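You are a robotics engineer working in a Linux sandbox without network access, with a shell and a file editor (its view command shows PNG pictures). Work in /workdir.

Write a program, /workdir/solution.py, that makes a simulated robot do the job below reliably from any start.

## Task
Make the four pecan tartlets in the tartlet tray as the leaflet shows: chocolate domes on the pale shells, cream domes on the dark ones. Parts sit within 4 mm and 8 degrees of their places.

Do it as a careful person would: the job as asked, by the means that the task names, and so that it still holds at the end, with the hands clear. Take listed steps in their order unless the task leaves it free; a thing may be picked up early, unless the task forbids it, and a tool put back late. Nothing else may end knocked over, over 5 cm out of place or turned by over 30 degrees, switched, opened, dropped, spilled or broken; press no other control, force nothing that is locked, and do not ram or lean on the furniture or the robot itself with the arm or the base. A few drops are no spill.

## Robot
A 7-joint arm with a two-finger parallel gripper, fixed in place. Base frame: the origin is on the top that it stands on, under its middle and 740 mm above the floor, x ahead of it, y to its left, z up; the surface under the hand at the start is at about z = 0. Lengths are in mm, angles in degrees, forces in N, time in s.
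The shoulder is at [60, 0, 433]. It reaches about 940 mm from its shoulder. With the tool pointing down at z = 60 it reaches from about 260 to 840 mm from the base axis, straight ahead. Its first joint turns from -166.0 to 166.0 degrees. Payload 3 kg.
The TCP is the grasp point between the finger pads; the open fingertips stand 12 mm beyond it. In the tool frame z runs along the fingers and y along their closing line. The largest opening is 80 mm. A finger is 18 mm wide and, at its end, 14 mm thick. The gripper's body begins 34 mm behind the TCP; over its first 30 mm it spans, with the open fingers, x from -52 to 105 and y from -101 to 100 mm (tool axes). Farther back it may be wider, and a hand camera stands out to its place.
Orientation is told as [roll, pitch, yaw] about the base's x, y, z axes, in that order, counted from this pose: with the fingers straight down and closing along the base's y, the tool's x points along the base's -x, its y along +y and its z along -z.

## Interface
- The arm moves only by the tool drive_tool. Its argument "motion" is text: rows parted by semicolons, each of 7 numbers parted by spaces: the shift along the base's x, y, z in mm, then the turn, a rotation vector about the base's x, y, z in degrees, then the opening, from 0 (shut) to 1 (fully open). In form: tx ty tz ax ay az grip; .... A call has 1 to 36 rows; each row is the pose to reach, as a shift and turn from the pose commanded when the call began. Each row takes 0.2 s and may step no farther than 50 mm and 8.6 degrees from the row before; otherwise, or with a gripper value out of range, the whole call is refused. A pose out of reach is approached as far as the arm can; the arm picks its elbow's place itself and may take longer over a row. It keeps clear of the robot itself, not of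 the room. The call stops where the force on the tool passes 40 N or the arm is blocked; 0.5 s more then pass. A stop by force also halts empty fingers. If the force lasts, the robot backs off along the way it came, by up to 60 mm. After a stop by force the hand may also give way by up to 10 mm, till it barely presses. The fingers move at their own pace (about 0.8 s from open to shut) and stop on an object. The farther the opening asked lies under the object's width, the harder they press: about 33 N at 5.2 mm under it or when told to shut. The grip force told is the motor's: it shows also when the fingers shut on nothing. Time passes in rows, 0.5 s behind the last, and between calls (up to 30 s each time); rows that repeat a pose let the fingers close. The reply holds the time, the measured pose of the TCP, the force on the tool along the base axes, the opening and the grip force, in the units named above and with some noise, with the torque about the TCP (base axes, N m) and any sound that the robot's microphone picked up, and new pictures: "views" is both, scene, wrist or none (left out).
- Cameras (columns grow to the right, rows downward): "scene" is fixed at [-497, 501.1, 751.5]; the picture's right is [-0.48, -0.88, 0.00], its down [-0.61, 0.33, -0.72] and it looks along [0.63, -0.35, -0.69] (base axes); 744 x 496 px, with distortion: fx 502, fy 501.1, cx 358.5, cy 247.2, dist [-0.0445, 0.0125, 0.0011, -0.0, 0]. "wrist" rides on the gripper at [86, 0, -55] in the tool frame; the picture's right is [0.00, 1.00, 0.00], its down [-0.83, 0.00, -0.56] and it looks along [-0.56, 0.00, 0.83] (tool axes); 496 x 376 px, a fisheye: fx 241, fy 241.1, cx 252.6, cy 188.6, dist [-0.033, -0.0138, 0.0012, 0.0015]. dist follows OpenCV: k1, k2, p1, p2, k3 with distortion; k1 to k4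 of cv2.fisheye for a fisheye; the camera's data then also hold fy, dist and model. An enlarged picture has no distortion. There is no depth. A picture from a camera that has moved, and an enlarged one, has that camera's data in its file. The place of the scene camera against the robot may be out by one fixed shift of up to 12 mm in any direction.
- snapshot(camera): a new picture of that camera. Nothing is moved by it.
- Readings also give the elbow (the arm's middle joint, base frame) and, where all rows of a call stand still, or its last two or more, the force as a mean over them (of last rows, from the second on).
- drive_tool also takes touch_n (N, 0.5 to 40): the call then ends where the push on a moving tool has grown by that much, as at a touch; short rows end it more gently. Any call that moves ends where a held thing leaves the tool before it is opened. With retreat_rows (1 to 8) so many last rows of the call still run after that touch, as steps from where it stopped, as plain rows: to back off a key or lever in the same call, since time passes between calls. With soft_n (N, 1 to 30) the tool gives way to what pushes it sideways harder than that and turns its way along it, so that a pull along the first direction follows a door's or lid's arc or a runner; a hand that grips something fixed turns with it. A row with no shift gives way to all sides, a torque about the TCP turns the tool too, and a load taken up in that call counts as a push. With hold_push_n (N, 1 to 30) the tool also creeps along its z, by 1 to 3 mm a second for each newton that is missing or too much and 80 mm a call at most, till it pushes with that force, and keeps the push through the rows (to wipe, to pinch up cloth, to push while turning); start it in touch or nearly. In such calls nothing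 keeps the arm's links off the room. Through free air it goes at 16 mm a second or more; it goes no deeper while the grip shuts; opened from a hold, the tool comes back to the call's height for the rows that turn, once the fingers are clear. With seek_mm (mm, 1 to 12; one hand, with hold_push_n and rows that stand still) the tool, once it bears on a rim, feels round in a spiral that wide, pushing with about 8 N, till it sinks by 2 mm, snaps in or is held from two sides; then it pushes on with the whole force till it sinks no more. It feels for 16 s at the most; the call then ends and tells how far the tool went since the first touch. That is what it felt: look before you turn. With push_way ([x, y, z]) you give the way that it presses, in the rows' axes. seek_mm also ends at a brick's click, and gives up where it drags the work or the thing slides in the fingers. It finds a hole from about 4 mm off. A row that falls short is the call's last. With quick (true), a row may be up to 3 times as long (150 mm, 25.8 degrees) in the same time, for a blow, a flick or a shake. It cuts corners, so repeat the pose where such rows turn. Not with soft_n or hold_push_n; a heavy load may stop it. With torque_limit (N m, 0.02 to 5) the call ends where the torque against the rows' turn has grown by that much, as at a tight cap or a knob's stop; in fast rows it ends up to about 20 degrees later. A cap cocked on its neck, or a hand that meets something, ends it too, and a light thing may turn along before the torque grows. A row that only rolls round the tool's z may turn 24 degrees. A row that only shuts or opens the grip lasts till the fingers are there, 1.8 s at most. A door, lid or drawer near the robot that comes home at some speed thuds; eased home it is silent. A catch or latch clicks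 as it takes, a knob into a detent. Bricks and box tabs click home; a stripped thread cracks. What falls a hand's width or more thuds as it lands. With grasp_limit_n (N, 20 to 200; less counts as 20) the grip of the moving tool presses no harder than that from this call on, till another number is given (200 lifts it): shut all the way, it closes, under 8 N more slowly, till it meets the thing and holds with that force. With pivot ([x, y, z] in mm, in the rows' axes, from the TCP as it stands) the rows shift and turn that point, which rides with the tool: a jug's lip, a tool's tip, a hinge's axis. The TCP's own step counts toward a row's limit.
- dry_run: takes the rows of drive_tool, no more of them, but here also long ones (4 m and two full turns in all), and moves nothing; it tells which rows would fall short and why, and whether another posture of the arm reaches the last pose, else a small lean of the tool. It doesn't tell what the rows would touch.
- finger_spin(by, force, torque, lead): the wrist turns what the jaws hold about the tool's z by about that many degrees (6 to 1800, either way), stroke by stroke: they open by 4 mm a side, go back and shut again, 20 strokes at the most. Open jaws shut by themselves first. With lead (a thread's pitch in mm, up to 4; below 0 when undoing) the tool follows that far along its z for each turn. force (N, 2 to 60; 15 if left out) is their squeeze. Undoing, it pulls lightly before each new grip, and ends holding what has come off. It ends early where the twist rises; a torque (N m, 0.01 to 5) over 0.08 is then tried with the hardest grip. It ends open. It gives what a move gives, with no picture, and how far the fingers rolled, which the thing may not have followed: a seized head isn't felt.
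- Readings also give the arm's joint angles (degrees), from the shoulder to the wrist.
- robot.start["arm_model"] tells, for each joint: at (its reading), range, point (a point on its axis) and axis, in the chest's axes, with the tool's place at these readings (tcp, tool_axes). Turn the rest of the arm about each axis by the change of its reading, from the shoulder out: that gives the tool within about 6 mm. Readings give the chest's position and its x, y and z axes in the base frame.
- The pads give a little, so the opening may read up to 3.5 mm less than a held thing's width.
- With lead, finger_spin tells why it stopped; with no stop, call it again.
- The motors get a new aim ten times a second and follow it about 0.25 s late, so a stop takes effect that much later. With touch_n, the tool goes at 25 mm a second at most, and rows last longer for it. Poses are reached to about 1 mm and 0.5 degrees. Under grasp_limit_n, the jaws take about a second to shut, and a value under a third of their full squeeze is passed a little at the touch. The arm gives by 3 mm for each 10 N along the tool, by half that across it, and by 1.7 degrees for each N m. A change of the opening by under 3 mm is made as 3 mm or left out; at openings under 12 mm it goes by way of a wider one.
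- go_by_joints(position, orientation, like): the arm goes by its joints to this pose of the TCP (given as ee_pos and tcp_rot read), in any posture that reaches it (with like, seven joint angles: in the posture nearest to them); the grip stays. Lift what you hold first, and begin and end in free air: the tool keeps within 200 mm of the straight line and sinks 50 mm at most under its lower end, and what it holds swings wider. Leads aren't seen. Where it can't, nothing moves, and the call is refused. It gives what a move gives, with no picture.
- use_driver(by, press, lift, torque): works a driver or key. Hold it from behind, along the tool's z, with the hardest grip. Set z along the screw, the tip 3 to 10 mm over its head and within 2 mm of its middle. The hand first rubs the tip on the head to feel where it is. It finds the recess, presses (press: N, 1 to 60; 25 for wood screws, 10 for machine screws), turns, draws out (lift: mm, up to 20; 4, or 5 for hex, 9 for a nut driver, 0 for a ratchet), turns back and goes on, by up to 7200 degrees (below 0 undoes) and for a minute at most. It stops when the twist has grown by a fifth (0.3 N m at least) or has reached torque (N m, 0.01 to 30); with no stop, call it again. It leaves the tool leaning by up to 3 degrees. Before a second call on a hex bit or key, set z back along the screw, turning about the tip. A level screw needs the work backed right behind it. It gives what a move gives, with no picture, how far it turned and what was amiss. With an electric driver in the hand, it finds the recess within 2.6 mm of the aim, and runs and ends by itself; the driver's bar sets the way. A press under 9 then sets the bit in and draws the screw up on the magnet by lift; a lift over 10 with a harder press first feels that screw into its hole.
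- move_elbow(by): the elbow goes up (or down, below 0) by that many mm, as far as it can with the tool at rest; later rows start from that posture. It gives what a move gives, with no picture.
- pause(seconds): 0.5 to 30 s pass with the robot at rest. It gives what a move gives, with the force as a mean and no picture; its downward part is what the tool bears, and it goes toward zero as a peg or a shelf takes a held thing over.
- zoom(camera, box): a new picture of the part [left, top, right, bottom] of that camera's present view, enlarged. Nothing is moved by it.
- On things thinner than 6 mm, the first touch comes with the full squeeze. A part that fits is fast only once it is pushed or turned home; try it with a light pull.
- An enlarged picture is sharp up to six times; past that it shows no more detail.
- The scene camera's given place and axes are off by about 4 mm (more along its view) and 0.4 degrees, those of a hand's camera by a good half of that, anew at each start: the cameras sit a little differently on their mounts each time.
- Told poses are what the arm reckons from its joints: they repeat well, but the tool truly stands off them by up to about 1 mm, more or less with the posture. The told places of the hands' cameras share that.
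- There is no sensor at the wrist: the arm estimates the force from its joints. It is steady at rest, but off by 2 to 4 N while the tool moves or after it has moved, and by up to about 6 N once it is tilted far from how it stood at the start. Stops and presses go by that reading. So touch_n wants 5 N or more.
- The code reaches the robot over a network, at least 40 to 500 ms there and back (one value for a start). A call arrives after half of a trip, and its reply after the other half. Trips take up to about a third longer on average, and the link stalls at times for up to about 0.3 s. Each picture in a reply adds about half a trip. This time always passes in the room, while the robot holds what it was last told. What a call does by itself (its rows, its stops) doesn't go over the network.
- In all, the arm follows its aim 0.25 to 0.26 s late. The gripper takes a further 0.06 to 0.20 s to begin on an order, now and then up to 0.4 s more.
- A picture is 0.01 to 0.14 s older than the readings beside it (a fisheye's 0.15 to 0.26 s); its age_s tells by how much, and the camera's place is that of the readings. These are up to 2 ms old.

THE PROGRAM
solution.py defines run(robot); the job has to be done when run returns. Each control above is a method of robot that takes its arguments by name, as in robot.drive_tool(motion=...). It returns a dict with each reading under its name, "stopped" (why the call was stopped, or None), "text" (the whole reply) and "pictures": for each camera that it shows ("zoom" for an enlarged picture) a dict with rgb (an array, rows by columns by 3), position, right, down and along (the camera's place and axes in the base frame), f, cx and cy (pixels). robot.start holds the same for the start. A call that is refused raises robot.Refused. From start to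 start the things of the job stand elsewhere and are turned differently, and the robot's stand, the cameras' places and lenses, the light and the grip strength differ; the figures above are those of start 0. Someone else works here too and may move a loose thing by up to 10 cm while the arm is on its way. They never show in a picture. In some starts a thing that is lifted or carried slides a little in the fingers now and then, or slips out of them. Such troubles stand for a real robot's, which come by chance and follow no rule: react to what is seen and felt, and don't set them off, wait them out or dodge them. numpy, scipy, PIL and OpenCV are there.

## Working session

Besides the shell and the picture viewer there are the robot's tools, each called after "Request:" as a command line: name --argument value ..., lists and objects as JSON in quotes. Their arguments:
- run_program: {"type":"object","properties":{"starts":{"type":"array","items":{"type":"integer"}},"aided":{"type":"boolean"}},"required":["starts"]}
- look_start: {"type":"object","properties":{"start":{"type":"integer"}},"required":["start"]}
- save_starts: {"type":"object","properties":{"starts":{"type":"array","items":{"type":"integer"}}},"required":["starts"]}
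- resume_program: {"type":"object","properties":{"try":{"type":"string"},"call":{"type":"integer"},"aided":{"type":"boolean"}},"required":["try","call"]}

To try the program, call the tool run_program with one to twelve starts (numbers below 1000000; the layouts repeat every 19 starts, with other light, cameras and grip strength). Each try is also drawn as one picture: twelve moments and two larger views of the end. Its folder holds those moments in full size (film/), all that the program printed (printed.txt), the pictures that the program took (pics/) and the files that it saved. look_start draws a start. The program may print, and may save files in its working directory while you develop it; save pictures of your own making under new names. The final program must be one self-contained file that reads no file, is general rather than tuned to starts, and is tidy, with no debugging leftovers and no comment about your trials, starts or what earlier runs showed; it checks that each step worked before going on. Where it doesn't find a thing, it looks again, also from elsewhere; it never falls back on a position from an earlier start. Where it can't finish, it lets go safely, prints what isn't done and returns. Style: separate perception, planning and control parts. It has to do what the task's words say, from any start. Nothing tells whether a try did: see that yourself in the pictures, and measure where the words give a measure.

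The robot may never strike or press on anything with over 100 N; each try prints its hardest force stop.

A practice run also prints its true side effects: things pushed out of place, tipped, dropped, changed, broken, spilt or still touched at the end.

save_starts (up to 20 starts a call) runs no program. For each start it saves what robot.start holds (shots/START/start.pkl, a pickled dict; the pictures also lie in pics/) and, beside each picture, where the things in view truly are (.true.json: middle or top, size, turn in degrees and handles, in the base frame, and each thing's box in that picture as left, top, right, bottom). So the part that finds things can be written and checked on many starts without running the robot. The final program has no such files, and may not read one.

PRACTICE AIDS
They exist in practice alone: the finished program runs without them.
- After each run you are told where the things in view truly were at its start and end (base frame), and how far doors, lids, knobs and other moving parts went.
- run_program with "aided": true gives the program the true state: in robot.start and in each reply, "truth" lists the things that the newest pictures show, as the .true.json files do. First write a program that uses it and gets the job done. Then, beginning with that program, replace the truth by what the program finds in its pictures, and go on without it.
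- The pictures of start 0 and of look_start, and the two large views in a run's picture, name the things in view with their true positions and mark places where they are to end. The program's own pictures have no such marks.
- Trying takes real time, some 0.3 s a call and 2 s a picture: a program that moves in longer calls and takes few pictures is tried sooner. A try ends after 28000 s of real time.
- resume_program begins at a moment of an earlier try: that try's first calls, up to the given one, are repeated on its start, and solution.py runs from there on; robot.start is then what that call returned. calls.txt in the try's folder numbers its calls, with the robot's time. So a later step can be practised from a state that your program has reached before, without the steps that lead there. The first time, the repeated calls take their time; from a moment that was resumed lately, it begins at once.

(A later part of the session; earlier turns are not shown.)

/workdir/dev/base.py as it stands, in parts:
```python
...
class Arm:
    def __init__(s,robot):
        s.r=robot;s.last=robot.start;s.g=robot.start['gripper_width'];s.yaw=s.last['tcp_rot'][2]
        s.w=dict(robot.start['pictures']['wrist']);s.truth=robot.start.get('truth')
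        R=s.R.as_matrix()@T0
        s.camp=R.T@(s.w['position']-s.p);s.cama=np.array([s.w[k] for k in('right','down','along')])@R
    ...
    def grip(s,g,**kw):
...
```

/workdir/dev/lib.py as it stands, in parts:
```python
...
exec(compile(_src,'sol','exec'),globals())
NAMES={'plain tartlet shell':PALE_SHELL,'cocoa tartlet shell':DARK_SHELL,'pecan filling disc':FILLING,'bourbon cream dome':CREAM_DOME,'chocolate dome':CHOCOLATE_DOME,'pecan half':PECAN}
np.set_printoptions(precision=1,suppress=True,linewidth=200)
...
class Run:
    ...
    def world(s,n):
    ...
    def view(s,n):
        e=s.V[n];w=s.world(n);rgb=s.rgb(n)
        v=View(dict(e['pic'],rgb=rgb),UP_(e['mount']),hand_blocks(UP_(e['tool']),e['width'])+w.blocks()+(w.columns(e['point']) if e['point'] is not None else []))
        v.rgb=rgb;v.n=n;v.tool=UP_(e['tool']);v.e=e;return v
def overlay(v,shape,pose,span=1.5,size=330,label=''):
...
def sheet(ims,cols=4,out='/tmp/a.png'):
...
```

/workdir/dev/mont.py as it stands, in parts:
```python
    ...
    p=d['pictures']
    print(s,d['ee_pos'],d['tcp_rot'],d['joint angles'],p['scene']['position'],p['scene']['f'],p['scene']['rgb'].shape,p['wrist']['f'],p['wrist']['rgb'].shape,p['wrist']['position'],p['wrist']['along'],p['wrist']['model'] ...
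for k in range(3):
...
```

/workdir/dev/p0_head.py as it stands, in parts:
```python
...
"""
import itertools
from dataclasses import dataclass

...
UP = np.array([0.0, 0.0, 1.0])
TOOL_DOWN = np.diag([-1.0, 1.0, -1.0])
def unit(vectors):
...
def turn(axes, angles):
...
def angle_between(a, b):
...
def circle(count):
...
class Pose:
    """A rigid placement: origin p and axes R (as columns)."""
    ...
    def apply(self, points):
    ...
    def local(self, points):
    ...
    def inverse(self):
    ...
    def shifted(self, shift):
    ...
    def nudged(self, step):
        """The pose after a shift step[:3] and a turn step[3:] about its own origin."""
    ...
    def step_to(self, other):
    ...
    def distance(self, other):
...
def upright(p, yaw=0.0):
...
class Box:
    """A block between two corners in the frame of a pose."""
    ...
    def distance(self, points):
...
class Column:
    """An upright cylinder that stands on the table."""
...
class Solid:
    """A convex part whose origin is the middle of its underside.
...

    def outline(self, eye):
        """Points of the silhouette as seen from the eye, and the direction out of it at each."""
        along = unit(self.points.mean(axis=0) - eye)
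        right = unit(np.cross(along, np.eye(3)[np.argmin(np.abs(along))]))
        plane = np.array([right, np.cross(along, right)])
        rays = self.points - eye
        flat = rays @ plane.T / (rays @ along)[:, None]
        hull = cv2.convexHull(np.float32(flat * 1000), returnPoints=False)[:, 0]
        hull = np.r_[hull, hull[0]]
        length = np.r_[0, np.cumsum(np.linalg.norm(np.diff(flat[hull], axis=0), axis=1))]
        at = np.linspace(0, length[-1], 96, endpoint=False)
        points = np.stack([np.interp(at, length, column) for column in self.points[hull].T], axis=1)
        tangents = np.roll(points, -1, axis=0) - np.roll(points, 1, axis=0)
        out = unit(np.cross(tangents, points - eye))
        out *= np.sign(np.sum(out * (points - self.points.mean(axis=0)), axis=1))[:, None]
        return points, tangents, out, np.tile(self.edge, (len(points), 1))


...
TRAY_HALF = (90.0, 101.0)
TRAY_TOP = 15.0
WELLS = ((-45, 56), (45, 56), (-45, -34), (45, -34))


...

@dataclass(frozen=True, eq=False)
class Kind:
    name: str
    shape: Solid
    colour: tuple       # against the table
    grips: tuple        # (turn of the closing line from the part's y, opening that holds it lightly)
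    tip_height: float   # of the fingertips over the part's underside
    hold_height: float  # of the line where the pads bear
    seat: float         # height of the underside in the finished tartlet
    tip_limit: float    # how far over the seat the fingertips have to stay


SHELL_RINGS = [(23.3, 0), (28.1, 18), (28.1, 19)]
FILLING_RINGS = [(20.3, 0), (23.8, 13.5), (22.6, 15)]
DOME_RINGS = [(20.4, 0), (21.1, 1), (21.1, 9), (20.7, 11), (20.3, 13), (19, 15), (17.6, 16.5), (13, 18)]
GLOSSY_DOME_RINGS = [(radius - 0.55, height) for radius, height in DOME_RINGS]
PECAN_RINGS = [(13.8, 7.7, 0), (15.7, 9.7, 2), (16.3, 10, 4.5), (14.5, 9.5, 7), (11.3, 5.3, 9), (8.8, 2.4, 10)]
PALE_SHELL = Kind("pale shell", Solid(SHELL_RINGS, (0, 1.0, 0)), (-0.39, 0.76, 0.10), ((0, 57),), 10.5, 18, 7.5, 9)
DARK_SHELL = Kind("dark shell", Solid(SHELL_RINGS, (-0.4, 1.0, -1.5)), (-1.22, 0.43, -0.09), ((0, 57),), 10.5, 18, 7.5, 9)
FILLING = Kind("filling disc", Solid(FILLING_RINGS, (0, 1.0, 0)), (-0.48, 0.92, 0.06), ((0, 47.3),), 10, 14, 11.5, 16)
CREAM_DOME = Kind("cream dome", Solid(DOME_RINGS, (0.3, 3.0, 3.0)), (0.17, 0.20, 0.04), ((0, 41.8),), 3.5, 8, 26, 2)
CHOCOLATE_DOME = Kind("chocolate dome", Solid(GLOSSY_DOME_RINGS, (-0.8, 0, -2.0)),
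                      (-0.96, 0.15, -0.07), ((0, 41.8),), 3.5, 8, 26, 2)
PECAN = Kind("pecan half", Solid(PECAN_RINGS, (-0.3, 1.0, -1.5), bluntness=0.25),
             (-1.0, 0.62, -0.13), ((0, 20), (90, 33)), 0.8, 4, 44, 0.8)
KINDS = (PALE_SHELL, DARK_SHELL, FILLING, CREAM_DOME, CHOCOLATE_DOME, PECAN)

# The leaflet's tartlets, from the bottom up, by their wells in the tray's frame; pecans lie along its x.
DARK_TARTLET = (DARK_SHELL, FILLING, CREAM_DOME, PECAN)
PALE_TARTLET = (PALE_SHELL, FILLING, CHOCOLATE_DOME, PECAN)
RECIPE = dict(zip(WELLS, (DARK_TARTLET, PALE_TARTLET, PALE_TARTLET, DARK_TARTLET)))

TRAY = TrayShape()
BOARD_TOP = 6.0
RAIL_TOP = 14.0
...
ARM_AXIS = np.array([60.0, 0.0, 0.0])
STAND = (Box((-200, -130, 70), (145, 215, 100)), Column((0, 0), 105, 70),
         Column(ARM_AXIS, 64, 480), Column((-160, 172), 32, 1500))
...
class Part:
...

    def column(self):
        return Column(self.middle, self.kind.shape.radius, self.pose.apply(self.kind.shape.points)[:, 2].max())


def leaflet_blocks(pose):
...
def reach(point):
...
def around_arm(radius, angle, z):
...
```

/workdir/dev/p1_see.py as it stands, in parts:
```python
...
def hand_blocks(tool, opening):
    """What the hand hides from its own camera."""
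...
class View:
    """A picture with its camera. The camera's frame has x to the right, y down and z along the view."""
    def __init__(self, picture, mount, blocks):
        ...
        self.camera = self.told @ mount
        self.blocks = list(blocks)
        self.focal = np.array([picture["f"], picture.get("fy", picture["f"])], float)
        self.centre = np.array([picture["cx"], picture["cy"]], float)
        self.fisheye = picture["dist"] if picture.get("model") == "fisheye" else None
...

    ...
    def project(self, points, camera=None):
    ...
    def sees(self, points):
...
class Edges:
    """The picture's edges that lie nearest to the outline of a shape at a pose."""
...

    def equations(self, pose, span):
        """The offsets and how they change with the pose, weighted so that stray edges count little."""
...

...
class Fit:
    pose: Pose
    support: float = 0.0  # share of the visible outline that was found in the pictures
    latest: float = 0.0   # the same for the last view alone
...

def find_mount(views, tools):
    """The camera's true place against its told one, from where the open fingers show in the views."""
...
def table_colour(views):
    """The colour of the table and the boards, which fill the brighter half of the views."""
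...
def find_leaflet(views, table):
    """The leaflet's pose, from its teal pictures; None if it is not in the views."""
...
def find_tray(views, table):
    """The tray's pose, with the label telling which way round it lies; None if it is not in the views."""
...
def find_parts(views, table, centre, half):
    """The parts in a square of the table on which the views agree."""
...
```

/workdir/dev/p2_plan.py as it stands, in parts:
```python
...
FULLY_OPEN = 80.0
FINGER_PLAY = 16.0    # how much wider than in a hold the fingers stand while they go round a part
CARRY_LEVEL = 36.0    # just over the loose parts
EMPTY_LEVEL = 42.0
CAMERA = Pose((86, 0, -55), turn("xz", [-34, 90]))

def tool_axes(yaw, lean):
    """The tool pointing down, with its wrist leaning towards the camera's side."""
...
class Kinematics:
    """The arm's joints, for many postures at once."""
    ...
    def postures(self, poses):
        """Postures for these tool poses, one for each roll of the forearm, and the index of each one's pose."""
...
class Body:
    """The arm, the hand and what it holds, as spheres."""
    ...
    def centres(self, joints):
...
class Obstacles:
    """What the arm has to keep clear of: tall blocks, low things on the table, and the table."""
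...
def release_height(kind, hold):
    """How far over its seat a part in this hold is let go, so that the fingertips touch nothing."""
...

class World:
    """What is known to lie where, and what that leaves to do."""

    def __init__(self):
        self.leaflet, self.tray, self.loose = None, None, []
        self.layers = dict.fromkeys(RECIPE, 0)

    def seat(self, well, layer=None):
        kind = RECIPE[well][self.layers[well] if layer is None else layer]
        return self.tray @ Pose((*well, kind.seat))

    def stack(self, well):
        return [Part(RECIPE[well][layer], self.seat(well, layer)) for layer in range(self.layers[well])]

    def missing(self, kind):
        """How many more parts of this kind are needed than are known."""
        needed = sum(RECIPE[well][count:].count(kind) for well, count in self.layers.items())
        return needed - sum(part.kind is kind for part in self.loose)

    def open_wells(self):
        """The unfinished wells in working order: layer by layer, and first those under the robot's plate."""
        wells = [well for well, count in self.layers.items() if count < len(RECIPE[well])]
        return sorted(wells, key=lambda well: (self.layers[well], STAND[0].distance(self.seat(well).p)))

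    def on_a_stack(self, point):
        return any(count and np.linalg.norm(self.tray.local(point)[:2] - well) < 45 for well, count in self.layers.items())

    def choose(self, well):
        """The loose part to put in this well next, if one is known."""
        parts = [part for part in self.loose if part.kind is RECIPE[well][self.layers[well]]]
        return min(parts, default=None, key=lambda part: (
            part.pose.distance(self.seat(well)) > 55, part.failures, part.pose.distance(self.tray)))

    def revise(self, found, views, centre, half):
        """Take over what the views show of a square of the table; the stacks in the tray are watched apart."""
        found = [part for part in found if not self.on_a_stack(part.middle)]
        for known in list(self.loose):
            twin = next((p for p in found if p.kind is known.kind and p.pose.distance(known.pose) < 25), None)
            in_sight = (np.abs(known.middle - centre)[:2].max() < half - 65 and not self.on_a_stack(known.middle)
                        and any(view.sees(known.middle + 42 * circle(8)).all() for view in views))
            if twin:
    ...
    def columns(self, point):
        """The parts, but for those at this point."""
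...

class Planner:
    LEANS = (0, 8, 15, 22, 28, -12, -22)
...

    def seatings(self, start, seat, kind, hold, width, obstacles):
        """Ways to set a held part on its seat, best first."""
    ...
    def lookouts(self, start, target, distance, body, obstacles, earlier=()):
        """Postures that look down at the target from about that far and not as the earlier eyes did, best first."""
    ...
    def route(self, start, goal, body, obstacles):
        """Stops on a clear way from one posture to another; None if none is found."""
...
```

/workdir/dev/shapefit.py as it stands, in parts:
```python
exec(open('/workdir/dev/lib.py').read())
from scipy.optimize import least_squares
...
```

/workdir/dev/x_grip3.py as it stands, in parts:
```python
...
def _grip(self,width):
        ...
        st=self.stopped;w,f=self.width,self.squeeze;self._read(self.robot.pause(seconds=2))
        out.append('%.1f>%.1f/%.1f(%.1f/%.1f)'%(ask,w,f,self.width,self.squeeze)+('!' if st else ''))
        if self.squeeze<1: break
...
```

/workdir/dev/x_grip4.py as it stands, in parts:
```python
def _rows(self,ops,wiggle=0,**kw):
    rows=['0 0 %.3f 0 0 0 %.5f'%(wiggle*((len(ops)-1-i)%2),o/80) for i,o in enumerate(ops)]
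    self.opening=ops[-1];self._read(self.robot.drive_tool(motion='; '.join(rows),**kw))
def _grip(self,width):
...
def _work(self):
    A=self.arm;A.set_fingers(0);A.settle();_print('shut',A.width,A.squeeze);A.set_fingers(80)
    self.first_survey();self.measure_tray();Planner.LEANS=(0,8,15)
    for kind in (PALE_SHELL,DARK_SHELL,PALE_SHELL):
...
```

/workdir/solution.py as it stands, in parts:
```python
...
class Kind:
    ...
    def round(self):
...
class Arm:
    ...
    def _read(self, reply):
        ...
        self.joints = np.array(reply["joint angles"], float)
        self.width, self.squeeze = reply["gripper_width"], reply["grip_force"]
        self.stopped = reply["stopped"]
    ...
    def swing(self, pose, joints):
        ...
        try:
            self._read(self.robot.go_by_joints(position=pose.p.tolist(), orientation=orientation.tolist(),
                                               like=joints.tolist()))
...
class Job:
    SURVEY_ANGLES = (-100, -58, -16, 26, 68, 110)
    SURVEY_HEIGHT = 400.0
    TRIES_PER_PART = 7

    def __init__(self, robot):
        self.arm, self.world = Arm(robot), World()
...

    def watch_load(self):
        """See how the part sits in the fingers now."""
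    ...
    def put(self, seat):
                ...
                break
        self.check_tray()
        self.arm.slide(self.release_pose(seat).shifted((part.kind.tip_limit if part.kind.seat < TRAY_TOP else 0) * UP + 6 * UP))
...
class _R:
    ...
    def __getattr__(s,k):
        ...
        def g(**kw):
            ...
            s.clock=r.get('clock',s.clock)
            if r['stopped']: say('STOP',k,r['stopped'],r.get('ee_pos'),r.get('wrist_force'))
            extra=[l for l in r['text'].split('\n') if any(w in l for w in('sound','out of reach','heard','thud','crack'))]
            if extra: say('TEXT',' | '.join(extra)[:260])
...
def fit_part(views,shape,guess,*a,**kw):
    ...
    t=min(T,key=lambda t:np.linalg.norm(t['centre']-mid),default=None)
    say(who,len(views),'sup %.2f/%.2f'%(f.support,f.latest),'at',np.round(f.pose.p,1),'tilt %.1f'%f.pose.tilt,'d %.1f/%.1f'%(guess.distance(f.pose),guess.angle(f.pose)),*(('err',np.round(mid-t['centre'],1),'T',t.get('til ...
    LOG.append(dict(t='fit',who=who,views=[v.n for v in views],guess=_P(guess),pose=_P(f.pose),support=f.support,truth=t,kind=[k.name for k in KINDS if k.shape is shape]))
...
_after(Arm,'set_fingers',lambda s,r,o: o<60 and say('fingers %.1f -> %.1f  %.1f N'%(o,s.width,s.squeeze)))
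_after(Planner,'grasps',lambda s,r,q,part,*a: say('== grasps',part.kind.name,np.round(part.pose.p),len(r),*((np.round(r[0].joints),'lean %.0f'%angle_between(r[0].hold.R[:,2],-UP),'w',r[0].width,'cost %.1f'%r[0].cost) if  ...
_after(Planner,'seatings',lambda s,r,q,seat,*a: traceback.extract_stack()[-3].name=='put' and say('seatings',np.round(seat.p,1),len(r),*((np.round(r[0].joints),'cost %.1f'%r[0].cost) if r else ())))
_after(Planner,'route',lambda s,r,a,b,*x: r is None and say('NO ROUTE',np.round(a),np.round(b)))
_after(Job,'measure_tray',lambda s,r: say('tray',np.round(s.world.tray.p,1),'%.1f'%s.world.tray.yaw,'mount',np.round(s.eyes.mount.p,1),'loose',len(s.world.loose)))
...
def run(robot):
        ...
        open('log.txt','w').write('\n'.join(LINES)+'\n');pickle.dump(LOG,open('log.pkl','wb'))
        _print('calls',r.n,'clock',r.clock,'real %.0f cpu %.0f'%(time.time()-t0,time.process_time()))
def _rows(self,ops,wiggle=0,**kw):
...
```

View /tmp/a.png

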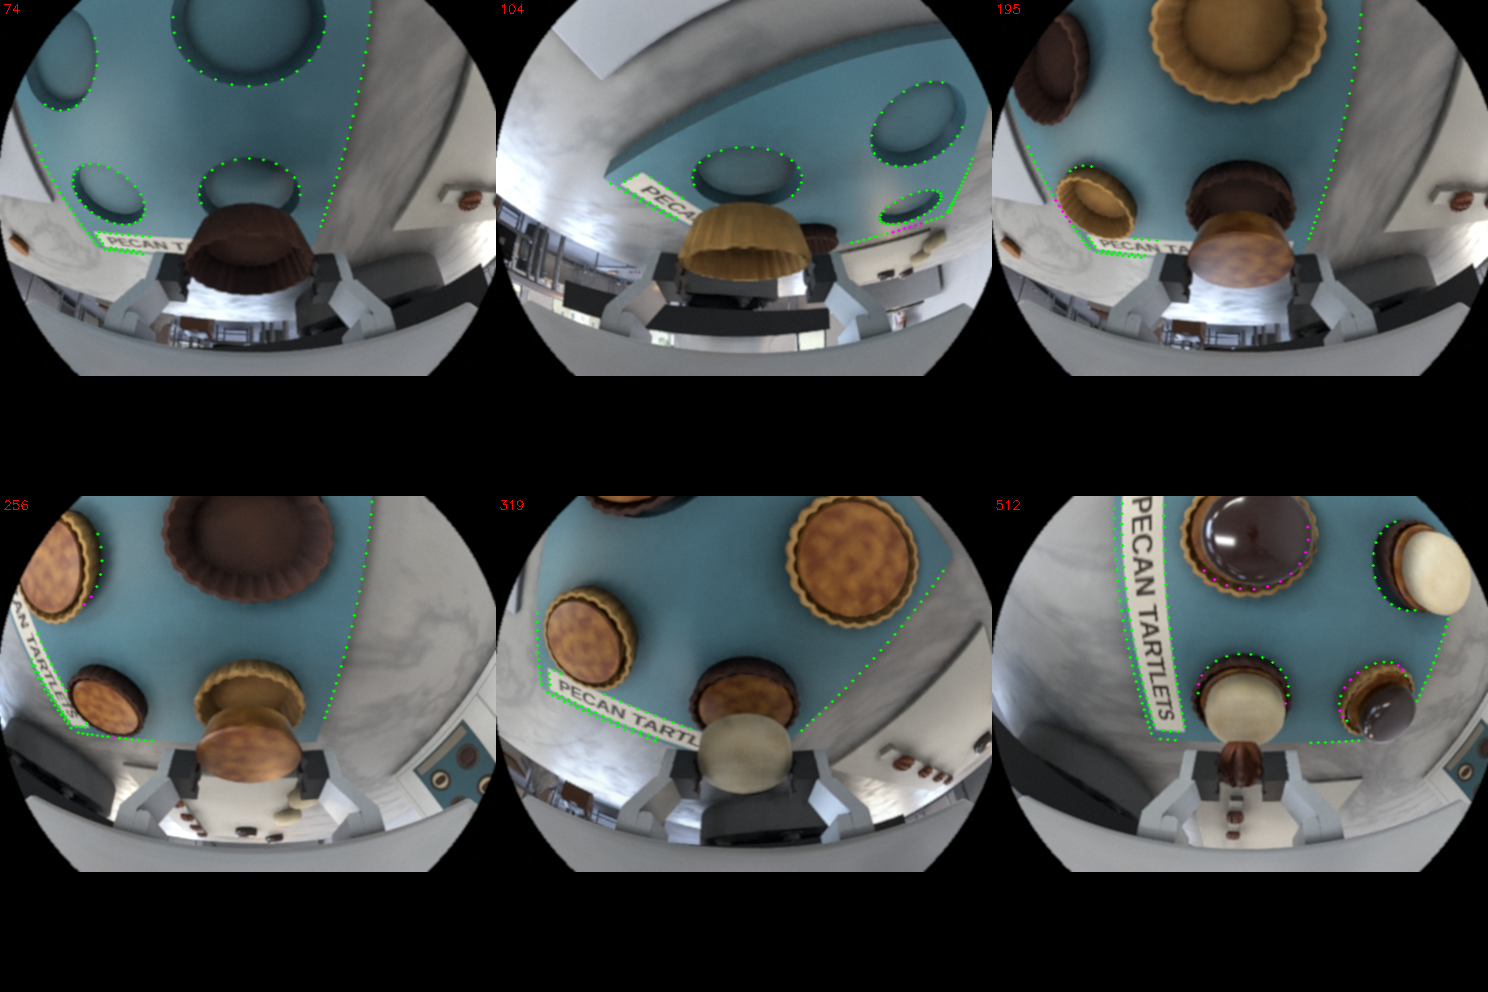

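```bash
cd /workdir; cp -r dev /tmp/dev_bak1; python - <<'E'
p='dev/p0_head.py';s=open(p).read()
s=s.replace("import itertools\nfrom dataclasses","import copy\nimport itertools\nfrom dataclasses")
s=s.replace('''    def outline(self, eye):
        """Points of the sil''','''    def with_edge(self, edge):
        other = copy.copy(self)
        other.edge = edge
        return other

    def outline(self, eye):
        """Points of the sil''')
a=s.index('@dataclass(frozen=True, eq=False)\nclass Kind');b=s.index('KINDS = (')
s=s[:a]+'''@dataclass(frozen=True, eq=False)
class Kind:
    name: str
    shape: Solid
    colour: tuple       # against the table
    grips: tuple        # (turn of the closing line from the part's y, width between the pads)
    tip_height: float   # of the fingertips over the part's underside
    hold_height: float  # of the line where the pads bear
    seat: float         # height of the underside in the finished tartlet
    tip_limit: float    # how far over the seat the fingertips have to stay
    delicate: bool      # breaks or dents in a firm grip


SHELL_RINGS = [(23.3, 0), (28.1, 18), (28.1, 19)]
FILLING_RINGS = [(20.3, 0), (23.8, 13.5), (22.6, 15)]
DOME_RINGS = [(20.4, 0), (21.1, 1), (21.1, 9), (20.7, 11), (20.3, 13), (19, 15), (17.6, 16.5), (13, 18)]
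GLOSSY_DOME_RINGS = [(radius - 0.55, height) for radius, height in DOME_RINGS]  # its rim mirrors the backdrop
PECAN_RINGS = [(13.8, 7.7, 0), (15.7, 9.7, 2), (16.3, 10, 4.5), (14.5, 9.5, 7), (11.3, 5.3, 9), (8.8, 2.4, 10)]

SHELL = dict(grips=((0, 57),), tip_height=10.5, hold_height=18, seat=7.5, tip_limit=9, delicate=True)
DOME = dict(grips=((0, 42),), tip_height=3.5, hold_height=8, seat=26, tip_limit=2)
PALE_SHELL = Kind("pale shell", Solid(SHELL_RINGS, (0, 1.0, 0)), (-0.39, 0.76, 0.10), **SHELL)
DARK_SHELL = Kind("dark shell", Solid(SHELL_RINGS, (-0.4, 1.0, -1.5)), (-1.22, 0.43, -0.09), **SHELL)
FILLING = Kind("filling disc", Solid(FILLING_RINGS, (0, 1.0, 0)), (-0.48, 0.92, 0.06),
               grips=((0, 47.3),), tip_height=10, hold_height=14, seat=11.5, tip_limit=16, delicate=True)
CREAM_DOME = Kind("cream dome", Solid(DOME_RINGS, (0.3, 3.0, 3.0)), (0.17, 0.20, 0.04), **DOME, delicate=True)
CHOCOLATE_DOME = Kind("chocolate dome", Solid(GLOSSY_DOME_RINGS, (-0.8, 0, -2.0)), (-0.96, 0.15, -0.07),
                      **DOME, delicate=False)
PECAN = Kind("pecan half", Solid(PECAN_RINGS, (-0.3, 1.0, -1.5), bluntness=0.25), (-1.0, 0.62, -0.13),
             grips=((0, 20), (90, 33)), tip_height=0.8, hold_height=4, seat=44, tip_limit=0.8, delicate=False)
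'''+s[b:]
s=s.replace("TRAY_TOP = 15.0\n","TRAY_TOP = 15.0\nTRAY_COLOUR = (-0.55, -0.5, 0.15)\n")
s=s.replace('''    def column(self):
        return Column(self.middle, self.kind.shape.radius, self.pose.apply(self.kind.shape.points)[:, 2].max())
''','''    def column(self, wider=0.0, lower=0.0):
        top = self.pose.apply(self.kind.shape.points)[:, 2].max()
        return Column(self.middle, self.kind.shape.radius + wider, top - lower)
''')
open(p,'w').write(s)

p='dev/p1_see.py';s=open(p).read()
a=s.index('    def equations(self');b=s.index('def find_mount')
s=s[:a]+'''    def equations(self, pose, bloom, span):
        """The offsets and how they change with the pose and the bloom, weighted so that stray edges count little."""
        offsets = self.offsets(pose)
        slopes = [(self.offsets(pose.nudged(step)) - offsets) / 0.01 for step in 0.01 * np.eye(6)]
        width = np.maximum(0.25 * span, 1.5 * self.blur)
        trust = np.sqrt(self.strength) / (1 + ((offsets - bloom) / width) ** 2) / np.hypot(self.blur, 0.1 * span) / 3
        return (offsets - bloom) * trust, np.stack([*slopes, -np.ones(self.count)], axis=1) * trust[:, None]

    def agreeing(self, pose, bloom):
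        return (np.abs(self.offsets(pose) - bloom) < 0.3 + 2 * self.blur) & (self.strength > 0.2)


@dataclass
class Fit:
    pose: Pose
    support: float = 0.0  # share of the visible outline that was found in the pictures
    latest: float = 0.0   # the same for the last view that shows any of it
    share: float = 0.0    # share of the outline that the best view shows


def fit_pose(views, shape, guess, leeway, spans=(6, 6, 4, 4, 2.5, 2.5, 1.5, 1.5, 1.5)):
    """Fit a shape's outline to the views. Leeway tells how far it may be from the guess (shift and turn).

    Each view may show the thing slightly askew (a shift) and bloomed (all edges too far out).
    """
    pose, flaws = guess, np.zeros((len(views), 4))
    slack = np.ravel([view.camera.distance(guess) * np.array([view.play] * 3 + [0.0015]) for view in views])
    firmness = 1 / np.r_[leeway, slack]
    for span in spans:
        edges = {i: Edges(view, shape, pose.shifted(flaws[i, :3]), span) for i, view in enumerate(views)}
        edges = {i: found for i, found in edges.items() if found.count > 5}
        if not edges:
            return Fit(guess)
        for _ in range(2):
            rows, wanted = [np.diag(firmness)], [-np.r_[guess.step_to(pose), flaws.ravel()] * firmness]
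            for i, found in edges.items():
                offsets, slopes = found.equations(pose.shifted(flaws[i, :3]), flaws[i, 3], span)
                rows.append(np.hstack([slopes[:, :6], np.kron(np.eye(len(views))[i], slopes[:, [0, 1, 2, 6]])]))
                wanted.append(-offsets)
            step = np.linalg.lstsq(np.vstack(rows), np.concatenate(wanted), rcond=None)[0]
            pose, flaws = pose.nudged(step[:6]), flaws + step[6:].reshape(-1, 4)
    agreeing = [found.agreeing(pose.shifted(flaws[i, :3]), flaws[i, 3]) for i, found in edges.items()]
    return Fit(pose, np.concatenate(agreeing).mean(), agreeing[-1].mean(), max(found.share for found in edges.values()))


ON_TABLE = np.array([30, 30, 0.05, 0.02, 0.02, 20])


def fit_part(views, shape, guess, shift, tilt):
    """Fit a part that should lie within about that shift and tilt of the guess, but may have moved a little more."""
    leeway = np.array([shift, shift, shift, tilt, tilt, 0.01 if shape.round else 15])
    best = fit_pose(views, shape, guess, leeway)
    if best.support < 0.8:
        steps = [(*offset, 0, 0, 0) for offset in (*7 * circle(5), -6 * UP)] + [(0, 0, 0, *way) for way in 18 * circle(4)]
        steps += [] if shape.round else [(0, 0, 0, 0, 0, yaw) for yaw in (-45, 45, 90)]
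        other = max((fit_pose(views, shape, guess.nudged(np.array(step, float)), leeway) for step in steps),
                    key=lambda fit: fit.support)
        if other.support > best.support + 0.1:
            return other
    return best


def shape_against(kind, backdrop):
    """A kind's shape with the edges that it has on a backdrop of this colour, which it shades."""
    contrast = np.subtract(kind.colour, backdrop) + [0.5, 0, 0]
    return kind.shape.with_edge(unit(contrast * [0.5, 1, 2]))


'''+s[b:]
s=s.replace("        self.blocks = list(blocks)\n","        self.blocks = list(blocks)\n        self.play = 0.004  # how far the view may be off, as a share of the distance\n")
open(p,'w').write(s)

p='dev/p2_plan.py';s=open(p).read()
s=s.replace("FINGER_PLAY = 16.0    # how much wider than in a hold the fingers stand while they go round a part","FINGER_PLAY = 14.0    # how much wider than a part the fingers stand while they go round it")
a=s.index('class World:');b=s.index('class Planner:')
s=s[:a]+'''class World:
    """What is known to lie where, and what that leaves to do."""

    def __init__(self):
        self.leaflet, self.tray, self.loose = None, None, []
        self.layers = dict.fromkeys(WELLS, 0)
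        self.vacated = []

    def seat(self, well, layer):
        return self.tray @ Pose((*well, RECIPE[well][layer].seat))

    def stack(self, well):
        return [Part(RECIPE[well][layer], self.seat(well, layer)) for layer in range(self.layers[well])]

    def well_at(self, point):
        return next((well for well in WELLS if np.linalg.norm(self.tray.local(point)[:2] - well) < 34), None)

    def stack_at(self, point):
        well = self.well_at(point)
        return self.stack(well) if well else []

    def on_tray(self, point):
        return np.all(np.abs(self.tray.local(point)[:2]) < TRAY_HALF)

    def open_wells(self):
        """The unfinished wells in working order: layer by layer, and first those next to the robot's plate."""
        wells = [well for well, count in self.layers.items() if count < len(RECIPE[well])]
        return sorted(wells, key=lambda well: (self.layers[well], STAND[0].distance(self.seat(well, 0).p)))

    def choose(self, well):
        """The loose part to put in this well next, if one is known."""
        parts = [part for part in self.loose if part.kind is RECIPE[well][self.layers[well]]]
        return min(parts, default=None, key=lambda part: (
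            self.well_at(part.middle) != well, part.failures, part.pose.distance(self.tray)))

    def spare_places(self):
        """Free, flat places where a part can be set down, those in easy reach first."""
        taken = np.array([part.middle for part in self.loose] + [self.tray.apply((*well, 0)) for well in WELLS])
        places = [place for place in self.vacated if np.linalg.norm(taken - place.p, axis=1).min() > 85]
        return sorted(places, key=lambda place: abs(reach(place.p) - 480))[:3]

    def revise(self, found, views, centre, half):
        """Take over what the views show of a square of the table; the stacks in the tray are watched apart."""
        found = [part for part in found if not self.stack_at(part.middle)]
        for known in list(self.loose):
            twin = next((p for p in found if p.kind is known.kind and p.pose.distance(known.pose) < 28), None)
            in_sight = (np.abs(known.middle - centre)[:2].max() < half - 65 and not self.on_tray(known.middle)
                        and any(view.sees(known.middle + 42 * circle(8)).all() for view in views))
            if twin:
                found.remove(twin)
                known.pose = known.pose.shifted((twin.middle - known.middle) * [1, 1, 0])
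            elif in_sight:
                self.loose.remove(known)
        self.loose += found

    def blocks(self):
        """The tall things. Behind the leaflet and the parts the room is not known, so that is barred as well."""
        if self.leaflet is None:
            return list(STAND)
        walls = []
        for skew in (-12, 12):
            frame = upright(self.leaflet.p, self.leaflet.yaw + skew)
            depth = max([225] + [frame.local(part.middle)[1] + 150 for part in self.loose])
            walls.append(Box((-2000, depth, -500), (2000, depth + 1000, 2000), frame))
        return [*STAND, *leaflet_blocks(self.leaflet), *walls]

    def low_things(self, work_at=None, wider=0.0):
        """The tray and the parts. Of those at the point of work only the stack counts, and a little lower."""
        def near(part):
            return work_at is not None and np.linalg.norm((part.middle - work_at)[:2]) < 25

        stacked = [part for well in WELLS for part in self.stack(well) if part.kind is not FILLING]
        things = [part.column(wider) for part in self.loose + stacked if not near(part)]
        things += [part.column(lower=2.5) for part in stacked if near(part)]
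        if self.tray:
            things.append(Box((-TRAY_HALF[0], -TRAY_HALF[1], 0), (*TRAY_HALF, TRAY_TOP - 1.5), self.tray))
        return things

    def obstacles(self, level=0.0, work_at=None):
        """The obstacles for a way at or over a level, or for work on what lies at a point."""
        rails = [Box((-45, -7, -RAIL_TOP), (45, 7, -2), upright(part.pose.p, part.pose.yaw)) for part in self.loose
                 if part.kind is PECAN and (work_at is None or np.linalg.norm((part.middle - work_at)[:2]) > 25)]
        return Obstacles(self.blocks(), self.low_things(work_at) + rails, level)


'''+s[b:]
open(p,'w').write(s)
E
cat > dev/p3_job.py <<'E'

# ----------------------------------------------------------------------------------------------
# Control
# ----------------------------------------------------------------------------------------------

class Trouble(Exception):
    """A step did not work out."""


class Arm:
    """The robot's moves and its grip."""

    ROW_TIME = 0.2
    TOUCH = 8.0
    LIGHT_HOLD = 0.9
    FINGER_STEP = 4.0  # the jaws follow no smaller change exactly

    def __init__(self, robot):
        self.robot = robot
        self.opening = FULLY_OPEN
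        self.last_felt = None
        self._read(robot.start)

    def _read(self, reply):
        self.pose = Pose(reply["ee_pos"], turn("xyz", reply["tcp_rot"]) @ TOOL_DOWN)
        self.joints = np.array(reply["joint angles"], float)
        self.width, self.squeeze = reply["gripper_width"], reply["grip_force"]
        self.lost_touch = "left the tool" in (reply["stopped"] or "")
        self.stopped = None if self.lost_touch else reply["stopped"]
        if self.squeeze > 0.35 or self.lost_touch:
            self.last_felt = self.pose.p

    def _drive(self, steps, **options):
        rows = [" ".join(f"{value:.4f}" for value in (*step, self.opening / FULLY_OPEN)) for step in steps]
        self._read(self.robot.drive_tool(motion="; ".join(rows), **options))

    def slide(self, goal, speed=80.0, feeling=False):
        """Move the tool straight to a near pose, if feeling only up to a touch. Tells how far it stays from it."""
        for _ in range(3):
            step = self.pose.step_to(goal)
            count = int(min(35, max(np.linalg.norm(step[:3]) / speed / self.ROW_TIME, np.linalg.norm(step[3:]) / 5) + 2))
            shares = (1 - np.cos(np.linspace(0, np.pi, count + 1)[1:])) / 2
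            self._drive(np.outer(np.r_[shares, 1], step), **({"touch_n": self.TOUCH} if feeling else {}))
            if not self.lost_touch:
                break
        return self.pose.distance(goal)

    def swing(self, pose, joints):
        """Go to a pose by the joints. Tells whether the robot took the order."""
        orientation = Rotation.from_matrix(pose.R @ TOOL_DOWN).as_euler("xyz", degrees=True)
        for _ in range(3):
            try:
                self._read(self.robot.go_by_joints(position=pose.p.tolist(), orientation=orientation.tolist(),
                                                   like=joints.tolist()))
            except self.robot.Refused:
                return False
            if not self.lost_touch:
                break
        return True

    def settle(self):
        self._read(self.robot.pause(seconds=0.5))

    def set_fingers(self, opening):
        self.opening = min(opening, FULLY_OPEN)
        self._drive(np.zeros((2, 6)))

    def grip_lightly(self, width):
        """Close a hair farther each time, up to the first touch: stalled jaws may squeeze with all their force."""
        for opening in width - np.arange(0.2, 3.6, 0.3):
            self.set_fingers(opening + self.FINGER_STEP)
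            self.set_fingers(opening)
            if self.squeeze > self.LIGHT_HOLD:
                return True
        return False

    def grip_firmly(self, width):
        self.set_fingers(width - 4)
        return self.squeeze > 2

    def let_go(self):
        self.set_fingers(self.width + 9)


class Eyes:
    """The hand camera."""

    def __init__(self, robot, arm, world):
        self.robot, self.arm, self.world = robot, arm, world
        self.lens = View(robot.start["pictures"]["wrist"], Pose(), [])
        self.on_tool = arm.pose.inverse() @ self.lens.told
        self.mount = Pose()

    def _view(self, picture, point):
        view = View(picture, self.mount, [])
        view.blocks = hand_blocks(self.tool(view), self.arm.width) + self.world.blocks()
        if point is not None:
            view.blocks += self.world.low_things(point, wider=2)
        return view

    def tool(self, view):
        """Where the tool stood when the view was taken."""
        return view.told @ self.on_tool.inverse()

    def wide(self, point=None):
        """The whole view; with a point, the parts that are not at it count as things in the way."""
        return self._view(self.robot.snapshot(camera="wrist")["pictures"]["wrist"], point)

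    def close_up(self, point, radius):
        """An enlarged view of what lies within a radius of the point."""
        camera = self.arm.pose @ self.on_tool
        pixels = self.lens.project(point + radius * circle(12) @ camera.R.T, camera)
        half = min(max(np.ptp(pixels, axis=0).max() / 2, 30), self.lens.size.min() / 2)
        middle = np.clip((pixels.min(axis=0) + pixels.max(axis=0)) / 2, half, self.lens.size - half)
        corner, side = np.int32(middle - half), int(2 * half)
        box = [int(value) for value in (*corner, *(corner + side))]
        return self._view(self.robot.zoom(camera="wrist", box=box)["pictures"]["zoom"], point)

    def of_part(self, part):
        return self.close_up(part.middle, part.kind.shape.radius + 17)

    def of_fingers(self):
        view = self.close_up(self.arm.pose.p, 62)
        view.blocks = []
        return view


@dataclass
class Load:
    """A part in the hand."""
    part: Part
    pose: Pose    # in the tool's frame
    width: float


class Mover:
    """Takes the arm about on planned ways."""

    def __init__(self, arm, world, kinematics):
        self.arm, self.world, self.kinematics = arm, world, kinematics
        self.planner = Planner(kinematics)
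        self.load = None

    def body(self):
        if self.load:
            return Body(self.kinematics, self.load.width, self.load.pose, self.load.part.kind)
        return Body(self.kinematics, FULLY_OPEN)

    def way(self):
        return self.world.obstacles(CARRY_LEVEL if self.load else EMPTY_LEVEL)

    def travel(self, goal):
        """Go to a posture along a clear way. Tells whether there is one."""
        stops = self.planner.route(self.arm.joints, goal, self.body(), self.way())
        for joints in stops or []:
            if not self.arm.swing(self.kinematics.pose(joints), joints):
                return False
            if self.arm.stopped:
                raise Trouble(f"the arm was stopped on its way: {self.arm.stopped}")
        if stops:
            self.arm.settle()
        return stops is not None

    def travel_to_one(self, postures):
        """Go to the first of the postures that can be reached, and tell which."""
        for index, joints in enumerate(postures[:8]):
            if self.travel(joints):
                return index
        raise Trouble("found no way for the arm")

    def look_at(self, point, distance, earlier=()):
        eyes = [view.camera.p for view in earlier]
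        self.travel_to_one(self.planner.lookouts(self.arm.joints, point, distance, self.body(), self.way(), eyes))

    def tour(self, radius, shift):
        """Stop at places round the robot from which the hand camera overlooks the table."""
        angles = np.clip(np.array(SURVEY_ANGLES) + shift, -110, 110)
        for angle in angles[::1 if abs(self.arm.joints[0] - angles[0]) < abs(self.arm.joints[0] - angles[-1]) else -1]:
            joints, _ = self.kinematics.postures([Pose(around_arm(radius, angle, SURVEY_HEIGHT), tool_axes(angle, -22))])
            if len(joints) and self.travel(joints[np.argmin(np.abs(joints[:, 4]))]):
                yield

    def rise(self):
        """Straight up, till the hand and its load are over the loose parts."""
        body = self.body()
        bottom = (body.centres(self.arm.joints[None])[0, :, 2] - body.radii).min()
        if bottom < 70:
            self.arm.slide(self.arm.pose.shifted(max(self.way().level + 5 - bottom, 18) * UP), speed=50)

    def withdraw(self):
        """Take the empty hand off what it was at."""
        if self.arm.opening < FULLY_OPEN:
            if self.arm.squeeze > 0.35:
                self.arm.let_go()
            self.rise()
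            self.arm.set_fingers(FULLY_OPEN)


# ----------------------------------------------------------------------------------------------
# The job
# ----------------------------------------------------------------------------------------------

class Scout:
    """Keeps what is known of the table up to date."""

    def __init__(self, mover, eyes, world):
        self.mover, self.eyes, self.world = mover, eyes, world
        self.table = None
        self.tours = itertools.cycle(SURVEY_TOURS)

    def first_survey(self):
        """Find the camera's place on the hand, the leaflet, the tray and the parts."""
        arm = self.mover.arm
        arm.slide(Pose([*arm.pose.p[:2], SURVEY_HEIGHT], arm.pose.R), speed=120)
        views, fingers = [], []
        for _ in SURVEY_TOURS:
            for _ in self.mover.tour(*next(self.tours)):
                views.append(self.eyes.wide())
                if len(fingers) < 5:
                    fingers.append(self.eyes.of_fingers())
            self.eyes.mount = find_mount(fingers, [self.eyes.tool(view) for view in fingers])
            for view in views:
                view.camera = view.told @ self.eyes.mount
            self.table = table_colour(views)
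            self.world.leaflet = find_leaflet(views, self.table)
            if self.world.leaflet is None:
                continue
            for view in views:
                view.blocks += leaflet_blocks(self.world.leaflet)
            self.world.tray = find_tray(views, self.table)
            if self.world.tray:
                self.note_parts(views, ARM_AXIS, 960)
                return
        raise Trouble("could not find the tray and the leaflet")

    def survey_again(self):
        self.note_parts([self.eyes.wide() for _ in self.mover.tour(*next(self.tours))], ARM_AXIS, 960)

    def note_parts(self, views, centre, half):
        self.world.revise(find_parts(views, self.table, centre, half), views, centre, half)

    def search_near(self, point):
        self.mover.look_at(point, 300)
        self.note_parts([self.eyes.wide()], point, 260)

    def find_tray_again(self):
        self.mover.look_at(self.world.tray.p, 380)
        tray = find_tray([self.eyes.wide()], self.table)
        tray = tray or find_tray([self.eyes.wide() for _ in self.mover.tour(*next(self.tours))], self.table)
        if tray is None:
            raise Trouble("lost sight of the tray")
        self.world.tray = tray

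    def check_tray(self):
        """The tray's place as the camera sees it from where it is now."""
        view, load = self.eyes.wide(self.world.tray.p), self.mover.load
        if load:
            side = load.part.kind.shape.radius + 3
            view.blocks.append(Box((-side, -side, 0), (side, side, 20), self.eyes.tool(view) @ load.pose))
        fit = fit_pose([view], TRAY, self.world.tray, np.array([4, 4, 3, 0.3, 0.3, 1]), spans=(8, 6, 4, 3, 2, 2))
        if fit.support < 0.55:
            self.find_tray_again()
            raise Trouble("the tray is not where it was")
        self.world.tray = upright([*fit.pose.p[:2], 0], fit.pose.yaw)

    def fit(self, part, views, shift, tilt):
        """Fit a part to close views, as it looks against what it lies on."""
        shape = part.kind.shape
        if self.world.on_tray(part.middle):
            stack = self.world.stack_at(part.middle)
            shape = shape_against(part.kind, stack[-1].kind.colour if stack else TRAY_COLOUR)
        return fit_part(views, shape, part.pose, shift, tilt)

    def locate(self, part, views):
        """Bring a loose part's pose up to date with close views of it."""
        fit = self.fit(part, views, shift=6, tilt=10)
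        if fit.latest < 0.5:
            raise Trouble(f"a {part.kind.name} is not where it was seen")
        part.pose = fit.pose
        if fit.pose.tilt < 5:
            levels = [] if self.world.on_tray(part.middle) else [0, BOARD_TOP, RAIL_TOP]
            z = next((level for level in levels if abs(level - fit.pose.p[2]) < 3), fit.pose.p[2])
            part.pose = upright([*fit.pose.p[:2], z], fit.pose.yaw)

    def inspect(self, well, part, views=()):
        """Look down on a part that should be the next layer of a well, and count it if it sits there."""
        self.mover.look_at(part.middle, 190, views)
        self.check_tray()
        view = self.eyes.of_part(part)
        view.play /= 5
        fit = self.fit(part, [*views, view], shift=3, tilt=6)
        if fit.latest < 0.5:
            self.world.loose.remove(part)
            self.search_near(part.middle)
            raise Trouble(f"a {part.kind.name} is not on its seat")
        part.pose = fit.pose
        off = self.world.seat(well, self.world.layers[well]).inverse() @ fit.pose
        askew = 0 if part.kind.shape.round else abs((off.yaw + 90) % 180 - 90)
        shift = np.linalg.norm(off.apply(part.kind.shape.height / 2 * UP)[:2])
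        if shift > 2.8 or abs(off.p[2]) > 5 or off.tilt > 7 or askew > 5:
            raise Trouble(f"a {part.kind.name} sits {shift:.1f} mm and {max(off.tilt, askew):.0f} degrees off its place")
        self.world.loose.remove(part)
        self.world.layers[well] += 1


class Handler:
    """Takes parts and sets them down."""

    def __init__(self, mover, scout):
        self.mover, self.scout = mover, scout
        self.arm, self.eyes, self.world, self.planner = mover.arm, scout.eyes, scout.world, mover.planner

    def grasps(self, part, targets):
        """Ways to take a part, for the first of the targets that any hold allows."""
        obstacles = self.world.obstacles(work_at=part.middle)
        for target in targets:
            grasps = self.planner.grasps(self.arm.joints, part, obstacles, target, self.world.obstacles(work_at=target.p))
            if grasps:
                return grasps
        raise Trouble(f"found no way to take a {part.kind.name}")

    def pick(self, part, targets):
        """Take a part in a hold with which it can be set down on one of the targets."""
        name = part.kind.name
        self.mover.look_at(part.middle, 170)
        self.scout.note_parts([self.eyes.wide()], part.middle, 180)
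        if part not in self.world.loose:
            raise Trouble(f"a {name} is not where it was seen")
        views = [self.eyes.of_part(part)]
        self.scout.locate(part, views)
        for _ in range(3):
            planned, grasps = part.pose, self.grasps(part, targets)
            grasp = grasps[self.mover.travel_to_one([grasp.joints for grasp in grasps])]
            views.append(self.eyes.of_part(part))
            self.scout.locate(part, views)
            if planned.distance(part.pose) < 5 and planned.angle(part.pose) < 6:
                break
        else:
            raise Trouble(f"the views of a {name} do not agree")
        self.arm.opening = grasp.width + FINGER_PLAY
        over = part.kind.shape.height - part.kind.tip_height + 7
        if self.arm.slide((part.pose @ grasp.hold).shifted(over * UP)) > 3:
            raise Trouble(f"could not come at a {name}")
        self.scout.locate(part, views + [self.eyes.of_part(part)])
        if self.arm.slide(part.pose @ grasp.hold, speed=25, feeling=True) > 2.5:
            raise Trouble(f"the fingers met something at a {name}")
        if self.arm.stopped:
            self.arm.slide(self.arm.pose.shifted(0.8 * UP))
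        if not (self.arm.grip_lightly if part.kind.delicate else self.arm.grip_firmly)(grasp.width):
            self.arm.let_go()
            raise Trouble(f"the fingers missed a {name}")
        pose = self.arm.pose.inverse() @ part.pose
        self.mover.load = Load(part, pose.shifted([0, -pose.apply(part.kind.hold_height * UP)[1], 0]), grasp.width)
        self.world.loose.remove(part)
        if part.pose.tilt < 1 and part.pose.p[2] <= BOARD_TOP:
            self.world.vacated.append(part.pose)
        self.mover.rise()
        self.watch_load()

    def watch_load(self):
        """See that the part is still in the fingers, and how it sits there now."""
        load = self.mover.load
        view = self.eyes.of_part(Part(load.part.kind, self.arm.pose @ load.pose))
        tool = self.eyes.tool(view)
        fit = fit_part([view], load.part.kind.shape, tool @ load.pose, shift=1.5, tilt=4)
        felt = np.array_equal(self.arm.last_felt, self.arm.pose.p)
        if fit.support > (0.5 if felt else 0.7) and (felt or fit.pose.distance(tool @ load.pose) < 5):
            load.pose = tool.inverse() @ fit.pose
        elif not felt:
            self.unload(upright([*self.arm.last_felt[:2], BOARD_TOP / 2], (tool @ load.pose).yaw))
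            raise Trouble(f"a {load.part.kind.name} slipped out of the fingers")

    def unload(self, pose):
        part, self.mover.load = self.mover.load.part, None
        part.pose = pose
        self.world.loose.append(part)

    def release_pose(self, target):
        """The tool's pose, near the present one, that has the load over the target."""
        load = self.mover.load
        kind, hold = load.part.kind, load.pose.inverse()
        yaw = (target.inverse() @ self.arm.pose @ load.pose).yaw
        return target @ upright(release_height(kind, hold) * UP, yaw if kind.shape.round else 180 * round(yaw / 180)) @ hold

    def carry(self, target):
        """Bring the load over a target. Tells whether its hold allows that."""
        load = self.mover.load
        for _ in range(3):
            seatings = self.planner.seatings(self.arm.joints, target, load.part.kind, load.pose.inverse(),
                                             load.width, self.world.obstacles(work_at=target.p))
            if not seatings:
                return False
            self.mover.travel_to_one([seating.joints for seating in seatings])
            planned = self.release_pose(target)
            self.watch_load()
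            if planned.distance(self.release_pose(target)) < 6 and planned.angle(self.release_pose(target)) < 7:
                break
        return True

    def set_down(self, target, leeway=4.0):
        """Lower the load on the target below it and let go."""
        goal = self.release_pose(target)
        self.arm.slide(Pose([*goal.p[:2], max(self.arm.pose.p[2], goal.p[2])], goal.R), speed=40)
        if self.arm.slide(goal, speed=20, feeling=True) > leeway:
            self.mover.rise()
            raise Trouble(f"a {self.mover.load.part.kind.name} met something over its place")
        pose = self.arm.pose @ self.mover.load.pose
        self.arm.let_go()
        self.unload(upright([*pose.p[:2], target.p[2]], pose.yaw))
        self.mover.withdraw()

    def set_aside(self):
        """Put the load down on a spare place."""
        place = next((place for place in self.world.spare_places() if self.carry(place)), None)
        if place is None:
            raise Trouble(f"found no place for a {self.mover.load.part.kind.name}")
        self.set_down(place, leeway=10)


class Job:
    """Works through the leaflet, and goes over a step again where it did not work out."""

    TRIES_PER_LAYER = 9

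    def __init__(self, robot):
        self.arm, self.world = Arm(robot), World()
        self.eyes = Eyes(robot, self.arm, self.world)
        self.mover = Mover(self.arm, self.world, Kinematics(robot.start))
        self.scout = Scout(self.mover, self.eyes, self.world)
        self.handler = Handler(self.mover, self.scout)
        self.tries = dict.fromkeys(itertools.product(WELLS, range(len(DARK_TARTLET))), 0)

    def next_well(self):
        wells = [well for well in self.world.open_wells() if self.tries[well, self.world.layers[well]] < self.TRIES_PER_LAYER]
        return wells[0] if wells else None

    def add_layer(self, well, part):
        """Bring a part onto the next seat of a well, by way of a spare place if one hold cannot do that."""
        layer = self.world.layers[well]
        if not self.mover.load:
            self.handler.pick(part, [self.world.seat(well, layer), *self.world.spare_places()])
        if not self.handler.carry(self.world.seat(well, layer)):
            self.handler.set_aside()
            return
        self.scout.check_tray()
        self.handler.set_down(self.world.seat(well, layer))
        self.scout.inspect(well, part, [self.eyes.of_part(part)])

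    def recover(self, part):
        """Get clear after a step has failed, and find the part again."""
        part.failures += 1
        if self.mover.load:
            self.handler.watch_load()
            return
        self.mover.withdraw()
        if not self.world.stack_at(part.middle):
            self.scout.search_near(part.middle)

    def attempt(self, step, *arguments):
        try:
            step(*arguments)
        except (Trouble, self.arm.robot.Refused) as trouble:
            print(trouble)
            return False
        return True

    def build(self):
        while well := self.next_well():
            kind = RECIPE[well][self.world.layers[well]]
            self.tries[well, self.world.layers[well]] += 1
            load = self.mover.load
            part = load.part if load else self.world.choose(well)
            if part is None:
                self.attempt(self.scout.survey_again)
            elif part.kind is not kind:
                self.attempt(self.handler.set_aside)
            elif not self.attempt(self.add_layer, well, part) and not self.attempt(self.recover, part):
                self.attempt(self.recover, part)

    def audit(self):
        """Look once more at the top of each tartlet; what is amiss counts as loose again."""
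        for well in WELLS:
            if self.world.layers[well]:
                part = self.world.stack(well)[-1]
                self.world.layers[well] -= 1
                self.world.loose.append(part)
                self.attempt(self.scout.inspect, well, part)

    def leave(self):
        """Let go of everything and take the hand clear."""
        if self.mover.load and not self.attempt(self.handler.set_aside) and self.mover.load:
            self.arm.slide(self.arm.pose.shifted(-CARRY_LEVEL * UP), speed=15, feeling=True)
            self.mover.load = None
        self.mover.withdraw()
        if self.world.tray:
            self.mover.look_at(self.world.tray.p, 380)

    def work(self):
        if self.attempt(self.scout.first_survey):
            for _ in range(3):
                self.build()
                self.audit()
                if not self.next_well():
                    break
        self.attempt(self.leave)
        for well, count in self.world.layers.items():
            if count < len(RECIPE[well]):
                print(f"not done at the well {well}:", ", ".join(kind.name for kind in RECIPE[well][count:]))


def run(robot):
    Job(robot).work()
E
python - <<'E'
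p='/workdir/dev/p2_plan.py';s=open(p).read()
s=s.replace("CAMERA = Pose(","SURVEY_HEIGHT = 400.0\nSURVEY_ANGLES = (-100, -58, -16, 26, 68, 110)\nSURVEY_TOURS = ((380, 0), (330, 21), (420, -21))  # radius, and shift of the angles\nCAMERA = Pose(")
open(p,'w').write(s)
E
cat > dev/wrap.py <<'E'


# ---- dev logging ----
import pickle, time, traceback
_NAMES={'plain tartlet shell':PALE_SHELL,'cocoa tartlet shell':DARK_SHELL,'pecan filling disc':FILLING,'bourbon cream dome':CREAM_DOME,'chocolate dome':CHOCOLATE_DOME,'pecan half':PECAN}
LOG=[];LINES=[];STATE={}
np.set_printoptions(precision=1,suppress=True,linewidth=200)
def say(*a): LINES.append('[%d] '%STATE['r'].n+' '.join(str(x) for x in a))
def _P(p): return None if p is None else (p.p.copy(),p.R.copy())
class _R:
    def __init__(s,r): s.r=r;s.start=r.start;s.Refused=r.Refused;s.n=0;s.truth=None;s.clock=0
    def __getattr__(s,k):
        f=getattr(s.r,k)
        def g(**kw):
            s.n+=1
            try: r=f(**kw)
            except s.r.Refused as e:
                say('REFUSED',k,str(e)[:200]);raise
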